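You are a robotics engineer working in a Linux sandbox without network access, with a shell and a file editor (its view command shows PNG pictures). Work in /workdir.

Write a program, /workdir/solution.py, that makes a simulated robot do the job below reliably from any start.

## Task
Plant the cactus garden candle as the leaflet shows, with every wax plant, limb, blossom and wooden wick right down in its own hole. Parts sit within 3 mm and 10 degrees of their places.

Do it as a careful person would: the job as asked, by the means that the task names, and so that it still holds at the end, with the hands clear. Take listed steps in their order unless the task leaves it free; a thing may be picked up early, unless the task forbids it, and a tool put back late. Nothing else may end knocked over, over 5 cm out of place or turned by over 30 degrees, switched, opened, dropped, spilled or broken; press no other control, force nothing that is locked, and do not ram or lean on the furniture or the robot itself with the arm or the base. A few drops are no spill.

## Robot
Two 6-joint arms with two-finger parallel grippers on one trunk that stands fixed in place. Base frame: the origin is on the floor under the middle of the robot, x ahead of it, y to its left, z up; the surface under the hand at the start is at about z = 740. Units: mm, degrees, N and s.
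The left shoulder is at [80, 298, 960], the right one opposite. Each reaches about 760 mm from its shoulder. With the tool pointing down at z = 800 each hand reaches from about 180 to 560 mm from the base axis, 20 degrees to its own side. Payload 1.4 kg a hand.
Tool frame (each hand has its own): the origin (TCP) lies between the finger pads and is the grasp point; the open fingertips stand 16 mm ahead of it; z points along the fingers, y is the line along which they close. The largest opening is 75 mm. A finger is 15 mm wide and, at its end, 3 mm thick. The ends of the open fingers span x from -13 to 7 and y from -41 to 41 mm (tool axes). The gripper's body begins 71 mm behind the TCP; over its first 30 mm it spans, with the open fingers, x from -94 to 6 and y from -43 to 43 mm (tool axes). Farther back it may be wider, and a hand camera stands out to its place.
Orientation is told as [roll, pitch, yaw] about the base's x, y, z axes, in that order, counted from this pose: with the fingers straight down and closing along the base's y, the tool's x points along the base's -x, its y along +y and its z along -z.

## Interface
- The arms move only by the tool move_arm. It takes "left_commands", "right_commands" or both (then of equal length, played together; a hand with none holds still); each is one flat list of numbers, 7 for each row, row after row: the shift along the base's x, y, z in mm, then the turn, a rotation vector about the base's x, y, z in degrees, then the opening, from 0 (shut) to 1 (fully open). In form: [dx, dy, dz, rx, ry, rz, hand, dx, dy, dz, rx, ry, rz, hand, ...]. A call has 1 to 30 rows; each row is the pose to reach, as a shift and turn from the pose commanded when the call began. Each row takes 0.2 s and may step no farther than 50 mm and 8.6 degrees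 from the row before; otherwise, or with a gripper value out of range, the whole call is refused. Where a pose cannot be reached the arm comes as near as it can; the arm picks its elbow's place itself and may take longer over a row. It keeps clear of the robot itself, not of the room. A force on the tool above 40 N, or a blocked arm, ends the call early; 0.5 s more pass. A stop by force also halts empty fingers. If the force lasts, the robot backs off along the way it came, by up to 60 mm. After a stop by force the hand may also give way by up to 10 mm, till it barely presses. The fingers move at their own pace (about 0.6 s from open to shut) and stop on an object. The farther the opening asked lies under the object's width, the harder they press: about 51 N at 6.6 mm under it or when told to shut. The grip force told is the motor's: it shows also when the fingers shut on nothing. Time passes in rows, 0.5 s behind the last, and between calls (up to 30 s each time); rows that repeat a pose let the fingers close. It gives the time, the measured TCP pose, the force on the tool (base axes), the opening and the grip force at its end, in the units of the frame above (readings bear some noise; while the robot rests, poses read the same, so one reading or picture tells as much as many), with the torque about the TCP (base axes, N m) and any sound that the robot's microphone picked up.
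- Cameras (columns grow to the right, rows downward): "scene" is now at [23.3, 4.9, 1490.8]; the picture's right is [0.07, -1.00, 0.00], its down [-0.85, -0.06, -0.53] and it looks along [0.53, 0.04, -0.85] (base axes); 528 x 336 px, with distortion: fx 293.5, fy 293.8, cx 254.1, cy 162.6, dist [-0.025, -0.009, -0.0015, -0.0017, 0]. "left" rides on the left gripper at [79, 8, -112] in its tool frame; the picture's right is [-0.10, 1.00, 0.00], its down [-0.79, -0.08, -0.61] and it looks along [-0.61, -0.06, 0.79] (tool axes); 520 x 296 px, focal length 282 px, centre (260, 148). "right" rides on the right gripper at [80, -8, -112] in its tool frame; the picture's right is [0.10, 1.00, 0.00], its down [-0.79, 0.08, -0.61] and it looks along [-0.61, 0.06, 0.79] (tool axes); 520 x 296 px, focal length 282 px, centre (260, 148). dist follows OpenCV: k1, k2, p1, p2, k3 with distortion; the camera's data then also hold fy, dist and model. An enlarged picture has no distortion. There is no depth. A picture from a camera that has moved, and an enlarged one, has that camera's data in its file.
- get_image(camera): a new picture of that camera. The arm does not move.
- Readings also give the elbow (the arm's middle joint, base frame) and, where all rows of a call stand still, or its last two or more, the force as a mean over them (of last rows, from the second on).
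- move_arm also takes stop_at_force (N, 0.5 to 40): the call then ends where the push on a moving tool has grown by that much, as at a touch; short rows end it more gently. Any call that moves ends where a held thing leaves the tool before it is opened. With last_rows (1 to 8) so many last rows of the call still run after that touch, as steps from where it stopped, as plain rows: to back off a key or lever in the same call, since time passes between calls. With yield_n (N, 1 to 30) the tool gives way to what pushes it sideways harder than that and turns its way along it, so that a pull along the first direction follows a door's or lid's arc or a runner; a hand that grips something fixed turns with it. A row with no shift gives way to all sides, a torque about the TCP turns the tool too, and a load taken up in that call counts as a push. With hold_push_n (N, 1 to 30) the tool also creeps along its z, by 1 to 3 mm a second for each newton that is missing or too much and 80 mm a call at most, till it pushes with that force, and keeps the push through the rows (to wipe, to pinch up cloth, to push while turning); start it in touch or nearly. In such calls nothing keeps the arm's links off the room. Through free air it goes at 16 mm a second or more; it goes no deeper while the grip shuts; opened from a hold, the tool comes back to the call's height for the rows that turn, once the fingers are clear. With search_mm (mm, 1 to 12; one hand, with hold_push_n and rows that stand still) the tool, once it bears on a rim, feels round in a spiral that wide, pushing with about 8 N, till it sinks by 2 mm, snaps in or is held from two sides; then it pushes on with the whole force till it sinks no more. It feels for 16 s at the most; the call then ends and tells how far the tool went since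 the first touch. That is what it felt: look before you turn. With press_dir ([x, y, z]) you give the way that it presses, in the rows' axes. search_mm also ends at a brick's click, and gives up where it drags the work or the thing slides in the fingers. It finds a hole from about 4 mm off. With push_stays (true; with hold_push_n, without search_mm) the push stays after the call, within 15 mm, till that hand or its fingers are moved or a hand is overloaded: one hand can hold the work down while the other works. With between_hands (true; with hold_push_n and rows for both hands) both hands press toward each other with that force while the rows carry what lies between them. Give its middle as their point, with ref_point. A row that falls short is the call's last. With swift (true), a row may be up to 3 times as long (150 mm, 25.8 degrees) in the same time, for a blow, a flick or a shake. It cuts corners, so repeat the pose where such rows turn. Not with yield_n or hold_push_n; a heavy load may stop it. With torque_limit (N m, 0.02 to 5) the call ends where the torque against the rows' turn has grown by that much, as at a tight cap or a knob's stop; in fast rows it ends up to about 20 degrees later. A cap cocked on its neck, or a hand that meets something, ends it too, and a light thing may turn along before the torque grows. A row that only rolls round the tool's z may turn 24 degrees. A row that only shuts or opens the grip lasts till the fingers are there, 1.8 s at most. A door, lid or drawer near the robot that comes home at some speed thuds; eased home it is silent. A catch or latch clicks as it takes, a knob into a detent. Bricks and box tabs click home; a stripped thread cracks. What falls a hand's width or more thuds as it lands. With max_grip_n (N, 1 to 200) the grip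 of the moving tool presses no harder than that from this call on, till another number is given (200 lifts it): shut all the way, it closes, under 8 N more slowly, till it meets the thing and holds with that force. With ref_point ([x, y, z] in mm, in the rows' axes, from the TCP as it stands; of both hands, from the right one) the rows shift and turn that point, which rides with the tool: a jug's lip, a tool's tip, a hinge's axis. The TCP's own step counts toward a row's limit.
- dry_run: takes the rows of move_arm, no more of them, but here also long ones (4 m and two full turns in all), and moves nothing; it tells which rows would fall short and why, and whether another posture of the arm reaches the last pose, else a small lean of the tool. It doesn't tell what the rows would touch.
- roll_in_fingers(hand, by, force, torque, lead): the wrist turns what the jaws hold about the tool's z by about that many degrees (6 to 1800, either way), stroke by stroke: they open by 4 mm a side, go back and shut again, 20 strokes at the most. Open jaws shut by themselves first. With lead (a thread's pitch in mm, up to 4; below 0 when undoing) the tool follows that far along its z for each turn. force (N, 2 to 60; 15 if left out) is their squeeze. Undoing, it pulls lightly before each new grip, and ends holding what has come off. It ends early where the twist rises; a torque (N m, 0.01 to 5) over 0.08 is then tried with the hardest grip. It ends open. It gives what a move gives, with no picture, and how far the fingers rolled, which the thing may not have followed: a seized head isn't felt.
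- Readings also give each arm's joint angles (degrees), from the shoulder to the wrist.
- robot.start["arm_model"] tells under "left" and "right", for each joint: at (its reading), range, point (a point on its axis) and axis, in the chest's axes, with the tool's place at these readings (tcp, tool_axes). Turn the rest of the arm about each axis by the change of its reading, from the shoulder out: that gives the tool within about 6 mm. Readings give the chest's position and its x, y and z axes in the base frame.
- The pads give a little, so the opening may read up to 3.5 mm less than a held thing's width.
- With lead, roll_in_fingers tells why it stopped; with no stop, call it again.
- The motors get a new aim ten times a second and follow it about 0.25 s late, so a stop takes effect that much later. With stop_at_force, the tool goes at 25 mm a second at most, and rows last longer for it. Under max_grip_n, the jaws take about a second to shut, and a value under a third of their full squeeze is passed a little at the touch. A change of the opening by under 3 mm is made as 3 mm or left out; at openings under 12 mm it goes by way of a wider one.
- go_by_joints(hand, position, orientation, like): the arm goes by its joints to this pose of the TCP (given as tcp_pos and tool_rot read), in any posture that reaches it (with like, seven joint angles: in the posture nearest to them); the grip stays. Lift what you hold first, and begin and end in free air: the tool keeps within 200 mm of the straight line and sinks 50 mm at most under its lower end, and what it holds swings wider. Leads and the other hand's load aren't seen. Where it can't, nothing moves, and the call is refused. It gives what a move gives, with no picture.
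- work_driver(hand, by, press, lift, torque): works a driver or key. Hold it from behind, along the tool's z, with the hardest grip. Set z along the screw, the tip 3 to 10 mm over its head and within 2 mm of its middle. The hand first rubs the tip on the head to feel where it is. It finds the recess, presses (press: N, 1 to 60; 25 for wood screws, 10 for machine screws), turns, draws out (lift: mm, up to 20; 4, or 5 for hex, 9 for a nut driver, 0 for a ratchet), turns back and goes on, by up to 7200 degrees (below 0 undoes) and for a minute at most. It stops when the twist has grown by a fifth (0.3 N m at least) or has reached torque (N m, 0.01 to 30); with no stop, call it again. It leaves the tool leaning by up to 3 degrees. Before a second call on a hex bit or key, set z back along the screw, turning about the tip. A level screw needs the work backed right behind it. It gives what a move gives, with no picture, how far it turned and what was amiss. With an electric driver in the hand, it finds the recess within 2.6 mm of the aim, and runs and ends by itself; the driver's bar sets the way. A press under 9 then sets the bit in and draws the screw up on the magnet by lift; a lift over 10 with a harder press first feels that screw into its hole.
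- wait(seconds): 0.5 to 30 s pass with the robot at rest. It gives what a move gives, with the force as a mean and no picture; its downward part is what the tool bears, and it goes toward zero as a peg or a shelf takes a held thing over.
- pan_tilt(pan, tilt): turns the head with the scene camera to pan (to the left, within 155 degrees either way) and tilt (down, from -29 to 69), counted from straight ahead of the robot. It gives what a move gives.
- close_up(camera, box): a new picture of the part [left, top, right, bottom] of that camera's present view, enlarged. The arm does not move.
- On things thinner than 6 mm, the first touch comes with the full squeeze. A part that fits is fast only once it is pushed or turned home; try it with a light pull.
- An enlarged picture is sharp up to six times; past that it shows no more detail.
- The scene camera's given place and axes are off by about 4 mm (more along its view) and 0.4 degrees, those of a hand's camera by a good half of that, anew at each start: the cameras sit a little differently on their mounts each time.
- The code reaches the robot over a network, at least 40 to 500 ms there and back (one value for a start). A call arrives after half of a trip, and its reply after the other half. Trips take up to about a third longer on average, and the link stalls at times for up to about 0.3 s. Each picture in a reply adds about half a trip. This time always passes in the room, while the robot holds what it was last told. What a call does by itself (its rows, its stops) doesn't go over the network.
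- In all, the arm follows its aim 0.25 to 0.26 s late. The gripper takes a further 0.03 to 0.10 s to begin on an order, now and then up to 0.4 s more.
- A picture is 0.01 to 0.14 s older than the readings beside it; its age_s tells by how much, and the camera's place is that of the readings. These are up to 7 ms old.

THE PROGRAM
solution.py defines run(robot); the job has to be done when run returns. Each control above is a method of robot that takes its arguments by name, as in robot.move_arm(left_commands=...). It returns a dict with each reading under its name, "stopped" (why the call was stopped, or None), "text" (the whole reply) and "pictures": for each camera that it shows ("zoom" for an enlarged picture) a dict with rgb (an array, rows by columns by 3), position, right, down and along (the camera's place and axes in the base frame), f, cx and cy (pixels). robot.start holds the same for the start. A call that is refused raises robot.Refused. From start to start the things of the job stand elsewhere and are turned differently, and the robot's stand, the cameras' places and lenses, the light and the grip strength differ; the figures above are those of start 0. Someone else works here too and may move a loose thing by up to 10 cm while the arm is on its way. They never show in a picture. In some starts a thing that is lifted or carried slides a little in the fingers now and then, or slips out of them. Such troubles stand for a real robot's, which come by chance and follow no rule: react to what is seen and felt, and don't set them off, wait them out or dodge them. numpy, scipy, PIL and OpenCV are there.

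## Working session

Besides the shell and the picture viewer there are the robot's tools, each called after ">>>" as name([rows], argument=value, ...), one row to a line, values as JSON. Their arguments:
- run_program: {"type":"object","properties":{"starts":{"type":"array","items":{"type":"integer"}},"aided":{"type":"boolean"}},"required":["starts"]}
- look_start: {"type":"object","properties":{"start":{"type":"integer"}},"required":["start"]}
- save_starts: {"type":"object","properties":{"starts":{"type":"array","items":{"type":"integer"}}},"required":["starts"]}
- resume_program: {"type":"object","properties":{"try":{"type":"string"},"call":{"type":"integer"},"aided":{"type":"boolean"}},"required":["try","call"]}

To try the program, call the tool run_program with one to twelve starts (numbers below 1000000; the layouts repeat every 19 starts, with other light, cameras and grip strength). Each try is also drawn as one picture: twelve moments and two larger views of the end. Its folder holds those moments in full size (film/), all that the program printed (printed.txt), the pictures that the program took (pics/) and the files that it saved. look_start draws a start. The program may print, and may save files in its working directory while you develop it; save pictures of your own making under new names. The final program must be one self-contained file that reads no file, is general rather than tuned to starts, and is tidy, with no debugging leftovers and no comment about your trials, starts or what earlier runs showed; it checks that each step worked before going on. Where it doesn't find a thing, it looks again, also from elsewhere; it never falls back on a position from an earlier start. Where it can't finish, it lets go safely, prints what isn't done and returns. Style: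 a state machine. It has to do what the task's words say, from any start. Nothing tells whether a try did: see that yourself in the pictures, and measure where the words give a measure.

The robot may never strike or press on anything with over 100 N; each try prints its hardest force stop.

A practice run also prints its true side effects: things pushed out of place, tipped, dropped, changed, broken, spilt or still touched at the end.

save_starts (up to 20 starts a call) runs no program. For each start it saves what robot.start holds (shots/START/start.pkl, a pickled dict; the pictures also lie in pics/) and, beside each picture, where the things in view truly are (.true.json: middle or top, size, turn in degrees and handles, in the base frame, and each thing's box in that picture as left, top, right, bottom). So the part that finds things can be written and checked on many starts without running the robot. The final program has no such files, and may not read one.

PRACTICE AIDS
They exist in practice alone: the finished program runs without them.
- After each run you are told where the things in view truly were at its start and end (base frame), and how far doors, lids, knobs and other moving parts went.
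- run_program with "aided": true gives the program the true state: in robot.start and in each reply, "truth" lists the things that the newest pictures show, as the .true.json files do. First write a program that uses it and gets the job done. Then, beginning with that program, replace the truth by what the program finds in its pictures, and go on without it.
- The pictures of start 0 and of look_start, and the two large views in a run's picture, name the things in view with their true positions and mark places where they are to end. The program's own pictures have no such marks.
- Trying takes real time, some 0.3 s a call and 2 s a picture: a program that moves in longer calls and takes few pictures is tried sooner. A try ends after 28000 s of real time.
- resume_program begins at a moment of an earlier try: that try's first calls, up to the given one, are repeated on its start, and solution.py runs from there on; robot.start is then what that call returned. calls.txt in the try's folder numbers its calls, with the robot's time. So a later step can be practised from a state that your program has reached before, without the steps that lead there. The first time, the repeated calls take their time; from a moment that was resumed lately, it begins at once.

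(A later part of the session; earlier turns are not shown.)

```bash
cd /workdir && wc src/* && cat src/60_room.py
```

```text
    21    131    805 src/00_head.py
   122    643   4523 src/10_kin.py
    21    224   1571 src/20_board.py
   112    859   5804 src/25_shapes.py
    36    269   1771 src/26_gripper.py
   141    864   6834 src/28_terrain.py
   228   1486  11389 src/30_view.py
   426   3188  24328 src/35_fit.py
   418   2473  21119 src/50_robot.py
   384   2621  22055 src/60_room.py
    92    700   4862 src/65_grasps.py
   243   1692  14653 src/70_plan.py
    45    269   2146 src/75_goals.py
   307   1373  13843 src/80_job.py
    45    152   2263 src/dev1.py
    33    112   1839 src/dev2.py
    51    223   3424 src/dev3.py
   124    570   8530 src/dev4.py
    36    131   1788 src/dev5.py
     5     17    121 src/head.py
   119    650   4461 src/kin.py
  3009  18647 158129 total


# ----------------------------------------------------------------- the room
KIT = [("large barrel", "green"), ("trunk", "green"), ("large pad", "lime"), ("small barrel", "teal"),
       ("wick", "brown"), ("wick", "brown"), ("leafy rosette", "purple"), ("plump rosette", "green"),
       ("rose", "red"), ("plump rosette", "blue"), ("pale rosette", "white"), ("blossom", "pink"),
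       ("blossom", "yellow"), ("blossom", "orange"), ("arm", "green"), ("arm", "green"),
       ("small pad", "lime"), ("small pad", "lime")]
PARKING = {name: np.array([25.0 * side, -45, 120, 70, 0, 0]) for name, side in SIDE.items()}
PEDESTAL = [block((-300, 158), (-480, 480), (0, 895)), block((-300, 80), (-90, 90), (0, 1600))]
LOOSE_HEIGHT = block((-280, 260), (-WALLS, WALLS), (TABLE, 850))
TABLE_TILES = [(x, y) for x in (-150, 110) for y in (465, 155, -155, -465)]


class Part:
    def __init__(self, kind, colour):
        self.kind, self.colour = kind, colour
        self.pose, self.merit, self.views, self.doubtful = None, 0.0, [], False

    def __str__(self):
        return f"{self.colour} {self.kind}"

    def body(self):
        return [(solid, self.pose) for solid in SOLIDS[self.kind]]

    def points(self):
        return apply(self.pose, PART_CLOUDS[self.kind].points)

    def middle(self):
        return apply(self.pose, MIDDLES[self.kind])


class Room:
    """The robot, the parts, and the ways to see where they are."""

    def __init__(self, robot):
        self.link = Link(robot)
        self.head = Head(self.link)
        self.hands = left, right = [Hand(self.link, name) for name in SIDE]
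        left.other, right.other = right, left
        self.parts = [Part(*entry) for entry in KIT]
        self.leaflet, self.sockets, self.wary, self.terrains = [], [], True, {}

    def lying(self):
        """The parts that have a known place and are in no hand."""
        return [part for part in self.parts if part.pose is not None and all(hand.part is not part for hand in self.hands)]

    def robot(self):
        return [piece for hand in self.hands for piece in hand.body()]

    def terrain(self, without=None):
        """All that is in the way. While the robot is wary, parts may stand anywhere."""
        parts = [part for part in self.lying() if part is not without]
        body = self.leaflet + [(solid, self.link.base) for solid in PEDESTAL] + [(LOOSE_HEIGHT, np.eye(4))] * self.wary
        key = (len(body), *(part.pose.tobytes() for part in parts))
        if key not in self.terrains:
            heights = raise_ground(GROUND, [piece for part in parts for piece in part.body()])
            self.terrains = dict(list(self.terrains.items())[-1:]) | {key: Terrain(heights, body)}
        return self.terrains[key]

    def go(self, hand, q):
        """Moves an arm clear of all else; the other arm makes way if it has to."""
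        for makes_way in (not hand.aloof(q[None])[0], True):
            if makes_way and not hand.other.part:
                hand.other.reach(PARKING[hand.other.name], self.terrain())
            if hand.reach(q, self.terrain()):
                return
        raise Trouble(f"the {hand.name} arm has no clear way")

    def park(self):
        for hand in sorted(self.hands, key=lambda hand: -hand.tool()[2, 3]):
            self.go(hand, PARKING[hand.name])
            hand.grip(FULL_OPENING)

    def find_board(self):
        """Finds the board and the leaflet with the scene camera."""
        for pan, tilt, zoom in ((0, 52, 2.6), (0, 52, 2.0), (4, 48, 2.3), (-4, 56, 3.0)):
            self.link.base = np.eye(4)
            self.head.turn(pan, tilt)
            view = self.head.look(np.array([560, -20, WAX]), zoom)
            spots = view.ground(dark_spots(view.rgb, 11)[:, :2], WAX)
            count, board = lay_holes(MARKS[:len(TROUGH_HOLES)], ((5, 10), (0, 2), (6, 9)), spots, 0.05)
            if count < 7:
                continue
            self.link.base = inverse(board)
            views = [self.head.look(np.array([-50, y, STAND_TOP]), 4, learn=True) for y in (0, -260, 260)]
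            self.head.wide.cast = colour_cast(views)
            leaflet = find_leaflet(self.head.look(np.array([200, 0, 860]), 2.2))
            if leaflet is not None:
                self.leaflet = [(solid, leaflet) for solid in LEAFLET]
                return
        raise Trouble("the trough and its leaflet are not in sight")

    def calibrate(self, hand):
        """Shows the holes to a hand's camera from postures that differ as much as can be."""
        side, terrain = SIDE[hand.name], self.terrain()
        q, cameras = map(np.concatenate, zip(*(hand.lookouts(np.array([-30, side * y, WAX]), (230, 300))
                                               for y in (0, 120, 240))))
        marks = hand.marks_in_view(cameras)
        good = np.flatnonzero((marks > 6) & (hand.frames(q)[-1][:, 2, 3] > 885))
        good = good[hand.room(q[good], terrain, least=5) == TIERS]
        q, cameras, marks = q[good], cameras[good], marks[good]
        steepest = (marks - 25 * cameras[:, 2, 2] - np.abs(q[:, 4:]).sum(1) / 10).argmax()
        chosen, fingers = [steepest], []
        for _ in range(9):
            chosen.append((cdist(q * [2, 1, 1, 1, 1, 0.6], q[chosen] * [2, 1, 1, 1, 1, 0.6]).min(1) + marks).argmax())
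        while chosen:
            if not hand.reach(q[chosen.pop(0)], terrain):
                continue
            chosen.sort(key=lambda k: np.abs(q[k] - hand.aim).max())
            hand.look()
            if len(fingers) < 4:
                fingers.append(hand.zoom(hand.tool()[:3, 3], 32))
                if len(fingers) == 4:
                    hand.find_fingers(fingers)
        if len(hand.calibration.sightings) < 6:
            raise Trouble(f"the {hand.name} camera does not find the holes")
        hand.cast = colour_cast([sighting[1] for sighting in hand.calibration.sightings])

    def visible(self, points, eye, body, without=None):
        return 1 - hidden(points, eye, self.terrain(without).heights, body + self.leaflet).mean()

    def face(self, hand, points, eyes, slope, part):
        """Brings a free hand's camera to where it sees the points well, and otherwise than other eyes do."""
        X = points.mean(0)
        q, cameras = hand.lookouts(X, (210, 270, 350, 470))
        q, cameras = np.vstack([hand.aim, q]), np.concatenate([[hand.cameras(hand.aim)], cameras])
        ways, distances = unit(cameras[:, :3, 3] - X), np.linalg.norm(cameras[:, :3, 3] - X, axis=1)
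        slopes = np.degrees(np.arcsin(ways[:, 2])).clip(1)
        worth = (0.25 * np.minimum(hand.marks_in_view(cameras), 4) - (np.log(slopes / slope) / 0.33) ** 2
                 - distances / 170 - np.linalg.norm((q - hand.aim) * LEVERS, axis=1) / 700)
        for eye in eyes:
            worth -= 4 * (ways @ unit(eye - X)) ** 4
        worth[0] += 0.7 if in_sight(cameras[0], X, 0.72) and distances[0] > 190 else -100
        other, found = hand.other.body() + (part.body()[1:] if part else []), []
        for batch in np.array_split(np.argsort(-worth)[:1500], 15):
            for k in batch[(hand.room(q[batch], self.terrain(), least=5) >= 3) & hand.aloof(q[batch])][:25]:
                own = gripper(hand.name, cameras[k] @ inverse(hand.mount), hand.opening)[:6]
                found.append((worth[k] - 7 * (1 - self.visible(points, cameras[k, :3, 3], own + other, part)), k))
            if found and max(found)[0] > worth[batch].min(initial=np.inf):
                break
        for _, k in sorted(found, reverse=True)[:4]:
            if hand.reach(q[k], self.terrain()):
                break

    def observe(self, points, part=None, movers=(), slope=42, focus=None, before=()):
        """Enlarged views of some points from the cameras that see them.

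        The movers first find new sides from which they see the points, or at least a focus among them.
        """
        points = points[::1 + len(points) // 40]
        X = points.mean(0)
        radius = np.linalg.norm(points - X, axis=1).max() + 16
        eyes = [hand.cameras(hand.aim)[:3, 3] for hand in self.hands if hand not in movers] + [view.eye for view in before]
        for hand in sorted(movers, key=lambda hand: -SIDE[hand.name] * X[1]):
            self.face(hand, points if focus is None else focus, eyes, slope, part)
            eyes.append(hand.cameras(hand.aim)[:3, 3])
        views = []
        for hand in movers if before else self.hands:
            if hand.wide is None and in_sight(hand.cameras(hand.aim), X, 0.95):
                hand.look()
            if (hand.wide and hand.wide.shows(X, 10)
                    and self.visible(points, hand.wide.eye, hand.in_view() + hand.other.body(), part) > 0.25):
                views.append(hand.zoom(X, radius))
        if all(view.hand for view in before) and self.visible(points, self.head.wide.eye, self.robot(), part) > 0.4:
            views.append(self.head.look(X, 6))
        for view in views:
            view.robot = self.robot()
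        return views

    def sight(self, view, part, X):
        """What a view tells of a part near X, apart from the robot and the other things."""
        colour, peg = part.colour, None
        inside, outside = segment(view, colour, view.scale(X), 0.4 if colour == "orange" else 0.15)
        dark = view.rgb.max(2) < min(0.5 * np.percentile(view.rgb.max(2), 97), 110)
        robot = silhouette(view, view.robot, 2) | silhouette(view, view.robot, 9) & dark
        leaflet = silhouette(view, self.leaflet, 3)
        others = [other for other in self.parts if other is not part and other.pose is not None]

        def covers(test, grow):
            return silhouette(view, [piece for other in others if test(other) for piece in other.body()], grow)

        def behind(other):
            return np.linalg.norm(other.middle() - view.eye) > np.linalg.norm(X - view.eye) + 8

        like, ahead = covers(lambda other: alike(colour, other.colour), 1.8), covers(lambda other: other.colour == "white", 1.8)
        if self.leaflet and (apply(inverse(self.leaflet[0][1]), np.array([X, view.eye]))[:, 2] * [-1, 1] > 0).all():
            ahead |= leaflet
        if part.kind in BALLS:
            endways = part.pose is not None and abs(unit(view.eye - X) @ part.pose[:3, 2]) > 0.75
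            inside = bridged(inside & ~like, (12 if endways else 2) * view.scale(X)) | inside
        sole = find_sole(view, X, part.pose) if colour == "white" else None
        if sole is not None:
            inside |= silhouette(view, [(SOLE, sole), (SOLIDS[part.kind][0], sole)])
            peg = view.project(apply(sole, PEG_MIDDLE))
        plain, outside = inside & ~like, outside & ~inside
        if colour == "white":
            plain &= ~robot
        elif part.pose is not None:
            off, twins = off_colour(view.chroma, colour) - view.nearest, covers(lambda other: other.colour == colour, 1.8)
            plain |= morph(inside & (off <= 0), cv2.MORPH_OPEN, 0.7 * view.scale(X)) & ~twins
            foreign = morph(off > np.where(like, 0.07, 0.3), cv2.MORPH_CLOSE, 0.7 * view.scale(X)) & (view.rgb.max(2) > 28)
            foreign &= ~silhouette(view, part.body()[:1], 3.5)
            outside |= foreign & covers(behind, 1) & ~covers(lambda other: not behind(other), 2) & ~twins & ~plain
        return Sight(view, plain & ~ahead, outside & ~robot & ~ahead, leaflet | morph(like, cv2.MORPH_DILATE, 2), peg)

    def refit(self, part, views, shift, turn, reach=5, about=None, pegs=False, loose=True, least=0.04):
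        """Fits a part near its known pose, and mends the places of the views and their hands by what the fit shows.

        A loose part may lie three times as far off as `shift` and `turn` tell, if the views clearly show that.
        It tells whether the evidence for the fit outweighs that against it by `least`.
        """
        sights = [self.sight(view, part, part.middle()) for view in views]
        faint = [part.colour == "white" and abs(unit(view.eye - part.middle()) @ part.pose[:3, 2]) < 0.4
                 and view.hand and view.hand.part is not part for view in views]
        for k, view in enumerate(views):
            if faint[k] and not all(faint):
                sights[k] = Sight(view, *np.zeros((2, *view.size[::-1]), bool))
            if sights[k].peg is None and (pegs or part.colour == "white"):
                sights[k].peg = find_peg(view, part.kind, part.pose)
        if part.colour == "white" and all(sight.peg is None for sight in sights):
            turn = turn / 2
        fit = fit_part(part.kind, sights, part.pose, shift, turn, reach, about)
        if loose:
            far = fit_part(part.kind, sights, part.pose, 3 * shift, 3 * turn, reach, about)
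            fit = far if far.merit > max(fit.merit + 0.04, 0.2) else fit
        if fit.agree < least + 2.5 * fit.clash + 0.5 * fit.spill:
            return False
        for view, miss, slack in zip(views, fit.shifts, fit.slacks):
            view.mend(miss, slack)
        part.pose = fit.pose
        for hand in self.hands:
            if hand.part is part:
                hand.hold = inverse(hand.tool()) @ fit.pose
        return True

    def sits(self, part, seat):
        """Whether a part is seen to sit in a seat. If not, its place is in doubt."""
        for movers in ([], self.hands):
            part.pose = seat
            views = self.observe(part.points(), part, movers, 30)
            seen = self.refit(part, views, np.array([0.4, 0.4, 2]), 2, 4, frame(p=seat[:3, 3]), loose=False)
            part.pose, part.doubtful = seat, not (seen and same_place(part.kind, part.pose, seat, 2.5, 8))
            if not part.doubtful:
                break
        return not part.doubtful

    def missing(self, colour=None):
        return [part for part in self.parts if part.pose is None and colour in (None, part.colour)]

    def tiles(self, places, zoom):
        views, robot = [self.head.look(np.array([x, y, STAND_TOP]), zoom) for x, y in places], self.robot()
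        for view in views:
            view.robot = robot
        return views

    def sweep(self, slope):
        """Wide views of the whole table from the hands' cameras."""
        views = []
        for y in (420, 220, 20, -20, -220, -420):
            hand = self.hands[y < 0]
            for x in (-160, 110):
                self.face(hand, np.array([x, y, WAX + 5]) + 30 * CROSS * [1, 1, 0], [], slope, None)
                hand.look()
                hand.wide.robot = self.robot()
                views.append(hand.wide)
            if y in (20, -420):
                self.go(hand, PARKING[hand.name])
        return views

    def patches(self, view, colour):
        """Areas, places and radii of the patches of a colour on the table that no known thing accounts for."""
        scale = view.scale(view.ground(view.size / 2, STAND_TOP))
        known = [piece for part in self.parts if part.pose is not None for piece in part.body()]
        mask = segment(view, colour, scale, 0)[0] & ~silhouette(view, self.leaflet + view.robot + known, 3)
        if colour == "white":
            mask = bridged(mask & ~silhouette(view, [(solid, np.eye(4)) for solid in TROUGH_SIDES], 3), 9 * scale)
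        mask = morph(mask, cv2.MORPH_OPEN, (7 if colour == "white" else 1.5) * scale)
        _, _, stats, centres = cv2.connectedComponentsWithStats(mask.astype(np.uint8))
        high, low = (view.ground(centres[1:], z + 12) for z in (WAX, BOARD))
        X = np.where(ground_at(high)[:, None] >= WAX, high, low)
        sizes = stats[1:] / view.scale(X)[:, None]
        areas, radii = sizes[:, 4] / view.scale(X), sizes[:, 2:4].max(1) / 2
        good = (areas > 30) & (radii < 110) & (np.abs(X[:, :2] - [-10, 0]) < [265, WALLS - 10]).all(1)
        return list(zip(areas[good], X[good], radii[good].clip(18)))

    def search(self, part, views, X, radius):
        """The best fit of a part within a radius of X, or None."""
        sights, near = [self.sight(view, part, X) for view in views], turned((-radius, radius), (radius, radius))
        blobs = [sight.inside & silhouette(sight.view, [(near, frame(p=X))]) & ~silhouette(sight.view, self.leaflet, 3)
                 for sight in sights]
        areas = np.array([blob.sum() / view.scale(X) ** 2 for blob, view in zip(blobs, views)])
        starts = [pose for k in np.argsort(-areas)[:2] if areas[k] > 0.02 * SIZES[part.kind] ** 2
                  for pose in guesses(part.kind, sights[k], blobs[k], X[2] - 30, 3 if SYMMETRY[part.kind] > 1 else 6)]
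        seats = np.array([*SEATS[part.kind], *(seat for name, seat in self.sockets if name == str(part))])
        return search_part(part.kind, sights, starts, seats) if starts else None

    def identify(self, colour, X, radius, least=0.42):
        """Looks closely at a patch of colour and takes it for the missing part that suits it best, if one does."""
        views, parts = [], {str(part): part for part in self.missing() if alike(part.colour, colour)}.values()
        for slope in (42, 65):
            views += self.observe(X + radius * CROSS * [1, 1, 0.4], None, self.hands, slope, before=views)
            fits = [(part, self.search(part, views, X, radius + 6)) for part in parts] if views else []
            fits = [(part, fit) for part, fit in fits if fit and fit.merit > (least if part.colour == colour else 0.7)]
            part, fit = max(fits, key=lambda entry: (entry[1].merit - 0.15) * SIZES[entry[0].kind], default=(None, None))
            if len(views) > 1 and (fit.merit > 0.7 if fit else len(views) > 2):
                break
        if fit:
            part.pose, part.merit, part.doubtful = fit.pose, fit.merit, False
            part.views = views if fit.merit < 0.75 else []
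        return bool(fit)

    def pursue(self, colour, views, least):
        """Follows up the patches of a colour in some views until no part of that colour is missing."""
        vain = []
        while self.missing(colour) and len(vain) < 4:
            leads = [patch for view in views for patch in self.patches(view, colour)]
            leads = [lead[1:] for lead in sorted(leads, key=lambda lead: -lead[0])]
            if colour == "brown":
                leads = [(apply(seat, 10 * UP), 20) for seat in SEATS["wick"][2:] if self.vacant(seat[:3, 3])] + leads
            leads = [(X, radius) for X, radius in leads if all(np.linalg.norm(X - seen) > 20 for seen in vain)]
            if not leads:
                return
            if not self.identify(colour, *leads[0], least):
                vain.append(leads[0][0])

    def survey(self):
        """Finds the parts whose places are not known: with the scene camera first, then with the hands' cameras."""
        for part in [part for part in self.lying() if part.doubtful]:
            X, part.pose, self.wary = part.middle(), None, True
            self.identify(part.colour, X, SIZES[part.kind] / 2)
        sought = self.missing()
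        for slope, least in ((None, 0.42), (75, 0.35), (45, 0.22)):
            if self.missing():
                self.park()
                self.wary = True
                views = self.sweep(slope) if slope else self.tiles(TABLE_TILES, 3.6)
                for colour in ("green", "teal", "lime", "purple", "red", "blue", "pink", "yellow", "orange", "white", "brown"):
                    self.pursue(colour, views, least)
        self.wary = False
        for part in sorted(sought, key=lambda part: -part.merit):
            if part.pose is not None and part.views:
                fit = self.search(part, part.views, part.middle(), SIZES[part.kind] / 2)
                if fit and fit.merit > part.merit:
                    part.pose, part.merit = fit.pose, fit.merit
            part.views = []
        self.link.free = np.array([self.vacant(mark) for mark in MARKS])

    def vacant(self, hole):
        return all(np.linalg.norm(part.pose[:3, 3] - hole) > 6 for part in self.lying())

    def fits(self, part, seat):
        """Whether a part can be lowered into a seat without meeting another."""
        points = PART_CLOUDS[part.kind].points
        X = apply(shifted(seat, 3 * UP), points[points[:, 2] >= 0])
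        return self.terrain(part).room(X[None], np.array(0))[0] > 0

    def follow_board(self, views):
        """Takes in that the board has been pushed, if the scene camera shows the holes of the stands elsewhere."""
        spots = np.vstack([view.ground(dark_spots(view.rgb, 11)[:, :2], STAND_TOP - CHAMFER) for view in views])
        misses, pairs = cdist(spots, ROUND_STANDS), np.argwhere(ROUND_STANDS[:, 1, None] > ROUND_STANDS[:, 1] + 300)
        count, board = lay_holes(ROUND_STANDS, pairs, spots[misses.min(1) < 33], 0.006)
        pushed = np.linalg.norm(apply(board, ROUND_STANDS) - ROUND_STANDS, axis=1).max()
        if count < 4.5 + (misses < 3).any(0).sum() / 2 or pushed < 4:
            return False
        back = inverse(board)
        self.link.base, self.terrains = back @ self.link.base, {}
        self.leaflet = [(solid, back @ pose) for solid, pose in self.leaflet]
        for calibration in (camera.calibration for camera in (self.head, *self.hands)):
            calibration.sightings = [(reading, view, apply(back, X), seen) for reading, view, X, seen in calibration.sightings]
        for part in self.lying():
            part.doubtful |= ground_at(part.middle()) < WAX
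        return True

    def audit(self):
        """Forgets the places of the parts that the scene camera shows to be elsewhere."""
        views = self.tiles([(-60, y) for y in (340, 0, -340)], 2.8)
        for view in [] if self.follow_board(views) else views:
            for part in self.lying():
                if part.colour not in ("white", "brown") and view.shows(part.middle(), 25):
                    core = morph(silhouette(view, part.body()), cv2.MORPH_ERODE, 2)
                    sight = self.sight(view, part, part.middle())
                    if (core & sight.outside).sum() > 0.45 * core.sum() and not hidden(part.middle()[None], view.eye)[0]:
                        part.pose = None
```

```bash
cd /workdir && cat src/80_job.py
```

```text
# How many troubles are put up with: in one hold of a part, over one goal, and in all.
MISSES, ATTEMPTS, PATIENCE = 7, 12, 80
# Pushes in newtons and sways in millimetres with which a peg finds its hole, and then goes down in it.
SEEKING = (1.5, 0), (0.8, 2.5), (0.8, 4), (1.0, 5.5)
SINKING = (1.5, 0), (1.5, 0), (1.5, 2), (2.5, 3)


def peg_length(part):
    return -SOLIDS[part.kind][0].corners[:, 2].min()


class Job:
    """The state machine. Each state is a method that gives the next one.

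    A part goes pick, check_hold, plan_on, (hand_over,) line_up, insert, release; set_down ends a hold that
    leads nowhere. take_stock and choose come between the parts, and recover follows on every Trouble.
    """

    def __init__(self, robot):
        self.room, self.goals = Room(robot), leaflet_goals()
        self.goal, self.part, self.way, self.grasp = None, None, None, None
        self.ready, self.inspected = False, False
        self.plans, self.misses, self.troubles = 0, 0, 0

    def run(self):
        state = self.get_ready
        while state and self.troubles < PATIENCE + 4:
            try:
                state = state()
            except (Trouble, self.room.link.robot.Refused, ValueError, cv2.error) as trouble:
                print(f"{self.part or 'Getting ready'}: {trouble}")
                self.troubles += 1 if self.ready else PATIENCE // 4
                state = self.recover
        for goal in self.goals:
            if not goal.part:
                print(f"Not done: the {goal.name} is not planted.")

    # -- states
    def get_ready(self):
        for hand in self.room.hands:
            hand.grip(FULL_OPENING)
            hand.travel([PARKING[hand.name]])
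        self.room.find_board()
        for hand in self.room.hands:
            self.room.calibrate(hand)
            self.room.go(hand, PARKING[hand.name])
        self.ready = True
        return self.take_stock

    def take_stock(self):
        self.room.park()
        self.room.audit()
        self.room.sockets = [(goal.name, goal.poses()[0][0]) for goal in self.goals if goal.carrier and goal.ready()]
        self.room.survey()
        for goal in self.goals:
            if goal.part and not goal.holds(goal.part.pose, 6, 20):
                goal.part = None
            if not goal.part:
                goal.part = next((part for part in self.candidates(goal) if goal.holds(part.pose, 2, 7)), None)
        return self.choose

    def choose(self):
        waiting = [goal for goal in self.goals if not goal.part and goal.ready() and goal.failures < ATTEMPTS]
        if self.troubles >= PATIENCE or self.inspected and not waiting:
            return self.finish
        if not waiting:
            return self.inspect
        self.goal = min(waiting, key=lambda goal: (goal.step, goal.failures // 3))
        for plan in (Planner.from_rest, Planner.rescue):
            ways = [(plan(self.planner(part)), part) for part in self.candidates(self.goal)]
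            self.way, self.part = min(ways, key=lambda entry: entry[0].cost, default=(Way(), None))
            if self.way.hand:
                return self.pick
        self.goal.failures += 3
        for part in self.candidates(self.goal):
            part.doubtful = True
        return self.take_stock

    def pick(self):
        self.plans, self.misses, self.inspected = 0, 0, False
        self.seize(self.way.hand, self.way.grasp, self.way.width)
        self.withdraw()
        return self.check_hold

    def check_hold(self):
        hand = self.holder()
        hand.grip(0)
        if hand.slipped():
            raise Trouble("it has slipped")
        for movers, shift, turn, least in (([], 1.2, 3, 0.04), ([hand.other], 2, 7, 0)):
            if self.refit_held(self.room.observe(self.part.points(), self.part, movers), shift, turn, least=least):
                return self.plan_on
        self.misses += 1
        raise Trouble("it is not seen in the fingers")

    def plan_on(self):
        hand, planner, self.way = self.holder(), self.planner(self.part), Way()
        self.plans += 1
        if self.plans < 8 and self.misses < 4:
            self.way = planner.from_hand(hand, self.grasp)
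        if not self.way.hand:
            self.goal.failures += 1
            self.way = planner.to_stand(hand) if self.plans < 12 else Way()
        if not self.way.hand:
            return self.set_down
        return self.hand_over if self.way.target is None else self.line_up

    def hand_over(self):
        giver = self.holder()
        self.room.go(giver, self.way.meeting)
        self.seize(giver.other, self.way.next_grasp, self.way.next_width)
        self.let_go(giver)
        return self.check_hold

    def line_up(self):
        hand, planned = self.holder(), self.holder().hold
        self.room.go(hand, hand.solve(self.tool_over(LIFT))[0])
        hand.creep(self.tool_over(peg_length(self.part) + 9), 6 * UP, fresh=True)
        views = []
        for _ in range(4):
            views += self.look_at_seat([hand.other], views)
            self.find_seat(views)
            if sum(view.hand is hand.other and view.slack < 1 for view in views) > 1:
                break
        if not self.refit_held(views, 1.8, 3, pegs=True):
            raise Trouble("it is not seen over its hole")
        if same_place(self.part.kind, hand.hold, planned, 6, 8):
            return self.insert
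        self.withdraw()
        return self.plan_on

    def insert(self):
        hand, seat, peg = self.holder(), self.way.target, peg_length(self.part)
        for _ in range(3):
            if np.linalg.norm(hand.creep(self.tool_over(peg + 3), 6 * UP)[:2]) < 0.9:
                break
        hand.creep_on(self.tool_over(peg - 2))
        for force, sway in SEEKING[self.part.kind == "wick":]:
            hand.press(self.tool_over(np.clip(self.height(), peg - 2, peg)), seat[:3, 3], force, sway)
            if self.height() < peg - 3:
                break
        for force, sway in SINKING if self.height() < peg - 1.5 else ():
            hand.press(self.tool_over(max(self.height() - 4, 0)), seat[:3, 3], force, sway)
            if self.height() < 1.6 or np.linalg.norm(self.part.pose[:2, 3] - seat[:2, 3]) > 3.5:
                break
        hand.press(self.tool_over(max(self.height(), 0)), seat[:3, 3], 0.5)
        seen = abs(self.height()) < 5.5 and any(self.refit_held(self.look_at_seat(movers), 1.2, 3)
                                                for movers in ([], [hand.other]))
        if not same_place(self.part.kind, self.part.pose, seat, 5.5 if seen else 2.8, 15):
            self.withdraw()
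            raise Trouble("it has not gone into its hole")
        return self.release

    def release(self):
        self.let_go(self.holder())
        if not self.room.sits(self.part, self.way.target):
            raise Trouble("it is not seen to sit in its hole")
        if self.goal.holds(self.part.pose, 3, 10):
            self.goal.part = self.part
            print(f"{self.part}: planted")
        else:
            self.goal.failures += 0.5
        return self.take_stock

    def set_down(self):
        hand = self.holder()
        self.way = self.planner(self.part).laying(hand)
        self.room.go(hand, hand.solve(self.tool_over(LIFT))[0])
        hand.creep(self.tool_over(6), 6 * UP, fresh=True)
        hand.creep_on(self.tool_over(-1))
        self.let_go(hand)
        self.part.doubtful = True
        return self.take_stock

    def inspect(self):
        self.inspected = True
        self.room.observe(np.array([0, 0, WAX + 20]) + CROSS * [50, 110, 20], None, self.room.hands, 30)
        for goal in self.goals:
            if goal.part and not self.room.sits(goal.part, goal.part.pose):
                goal.part, goal.failures = None, goal.failures + 1
        return self.take_stock

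    def finish(self):
        self.room.park()

    def recover(self):
        if not self.ready:
            return self.get_ready if self.troubles < PATIENCE else None
        if self.goal:
            self.goal.failures += 1
        self.misses += 1
        self.room.link.call("wait", seconds=1.0)
        hand = self.holder()
        if hand and hand.slipped():
            self.misses = MISSES
            if hand.tool()[2, 3] < RIM + 15 or hand.read("finger_gap") < 1.2 and self.part.kind != "wick":
                self.part.pose = None
                self.let_go(hand)
        for hand in sorted(self.room.hands, key=lambda hand: hand.part is not None):
            if hand.room(hand.joints()[None], self.room.terrain())[0] < 2:
                self.withdraw() if hand.part else self.let_go(hand)
        if not self.holder():
            return self.take_stock
        return self.check_hold if self.misses < MISSES and self.troubles < PATIENCE else self.set_down

    # -- what the states share
    def holder(self):
        return next((hand for hand in self.room.hands if hand.part), None)

    def candidates(self, goal):
        planted = [other.part for other in self.goals]
        return [part for part in self.room.lying() if str(part) == goal.name and part not in planted]

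    def planner(self, part):
        return Planner(self.room, part, self.goal.poses(), int(self.goal.failures))

    def tool_over(self, height):
        return shifted(self.way.target, height * UP) @ inverse(self.holder().hold)

    def height(self):
        return self.part.pose[2, 3] - self.way.target[2, 3]

    def look_at_seat(self, movers, before=()):
        points = np.vstack([self.part.points(), apply(self.way.target, np.repeat(CROSS * [25, 25, 0], 4, axis=0))])
        peg = apply(self.part.pose, [(0, 0, -depth) for depth in (3, 5, 7, 9)])
        mouth = apply(self.way.target, 4 * CROSS[[0, 1, 3, 4]] + UP)
        return self.room.observe(points, self.part, movers, 18, np.vstack([peg, mouth]), before)

    def find_seat(self, views):
        """Mends the views by the hole, or the views and the seat by the part that it is on."""
        X = self.way.target[:3, 3]
        if not self.goal.carrier or not self.goal.holds(self.way.target, 3, 10):
            for view in views:
                if view.slack > 0.7:
                    miss = find_hole(view, PEGS[self.part.kind], self.way.target, self.part.body())
                    if miss is not None:
                        view.mend(miss, 0.4)
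        else:
            carrier = self.goal.carrier.part
            before = carrier.pose
            carrier.doubtful = not self.room.refit(carrier, views, 0.3, np.array([1, 1, 2]),
                                                   about=frame(p=before[:3, 3]), loose=False)
            if carrier.doubtful:
                self.misses += 1
                raise Trouble(f"the {carrier} is not seen")
            self.way.target = shifted(self.way.target, apply(carrier.pose @ inverse(before), X) - X)

    def refit_held(self, views, shift, turn, **options):
        hand = self.holder()
        about = frame(hand.tool()[:3, :3], apply(hand.tool(), [0, 0, 8]))
        slack = min([view.slack for view in views if view.hand is hand], default=2.0)
        return self.room.refit(self.part, views, np.array([shift, slack + 0.5, shift]), np.array([0.4, 1, 0.4]) * turn,
                               4 + 0.8 * turn, about, **options)

    def seize(self, hand, grasp, width):
        """Closes a hand on the part, unless that is not seen where it was thought to be."""
        room, part, before = self.room, self.part, self.part.pose
        hand.grip(opened(width, TAKING))
        room.go(hand, hand.solve(backed(part.pose @ grasp, STANDOFF))[0])
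        tool = part.pose @ grasp
        start = -10 * tool[:3, 2]
        hand.creep(backed(tool, STANDOFF - 10), start, fresh=True)
        views = room.observe(part.points(), part)
        found = self.refit_held(views, 1.2, 2.5) if hand.other.part else room.refit(part, views, np.array([1, 1, 0.5]), 1.5)
        if not found or not same_place(part.kind, part.pose, before, 7, 12):
            hand.glide(start)
            part.doubtful = not hand.other.part
            raise Trouble("it is not seen before the fingers")
        tool = frame(tool[:3, :3], (part.pose @ grasp)[:3, 3])
        for _ in range(3):
            if np.linalg.norm(hand.creep(tool, start)) < 1.5:
                break
        force = SHARED_GRIP_FORCE if hand.other.part and part.kind in PETALLED else GRIP_FORCE
        if hand.other.part:
            hand.other.grip(0, force=force)
        hand.grip(0, force=force)
        hand.width = width
        if hand.slipped() or hand.read("finger_gap") > width + 2.5:
            self.let_go(hand)
            part.doubtful = not hand.other.part
            raise Trouble("the fingers have not closed on it")
        self.grasp = inverse(part.pose) @ tool
        hand.part, hand.hold = part, inverse(self.grasp)
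        hand.carry()

    def withdraw(self):
        if not self.holder().withdraw(self.room.terrain()):
            self.let_go(self.holder())
            self.part.doubtful = True
            raise Trouble("it sticks")

    def let_go(self, hand):
        """Opens a hand as far as there is room, also among the part's own branches, and draws it back along its fingers."""
        openings = np.maximum(opened(hand.width, np.array([LEAVING, 5.5, 8, 11, 15])), hand.opening)
        clear = hand.room(np.array([hand.joints()] * len(openings)), self.room.terrain(), 0, openings) > 0
        openings = openings[max(np.argmin(np.append(clear, False)) - 1, 0)::-1]
        body = hand.part.body() if hand.part and hand.part.pose is not None else []
        tiers = room_from(apply(hand.tool(), gripper_points(hand.name, openings)[0]), 0, body)
        hand.part = None
        hand.grip(openings[tiers.argmax()])
        hand.glide(-STANDOFF * hand.tool()[:3, 2])


def run(robot):
    Job(robot).run()
```

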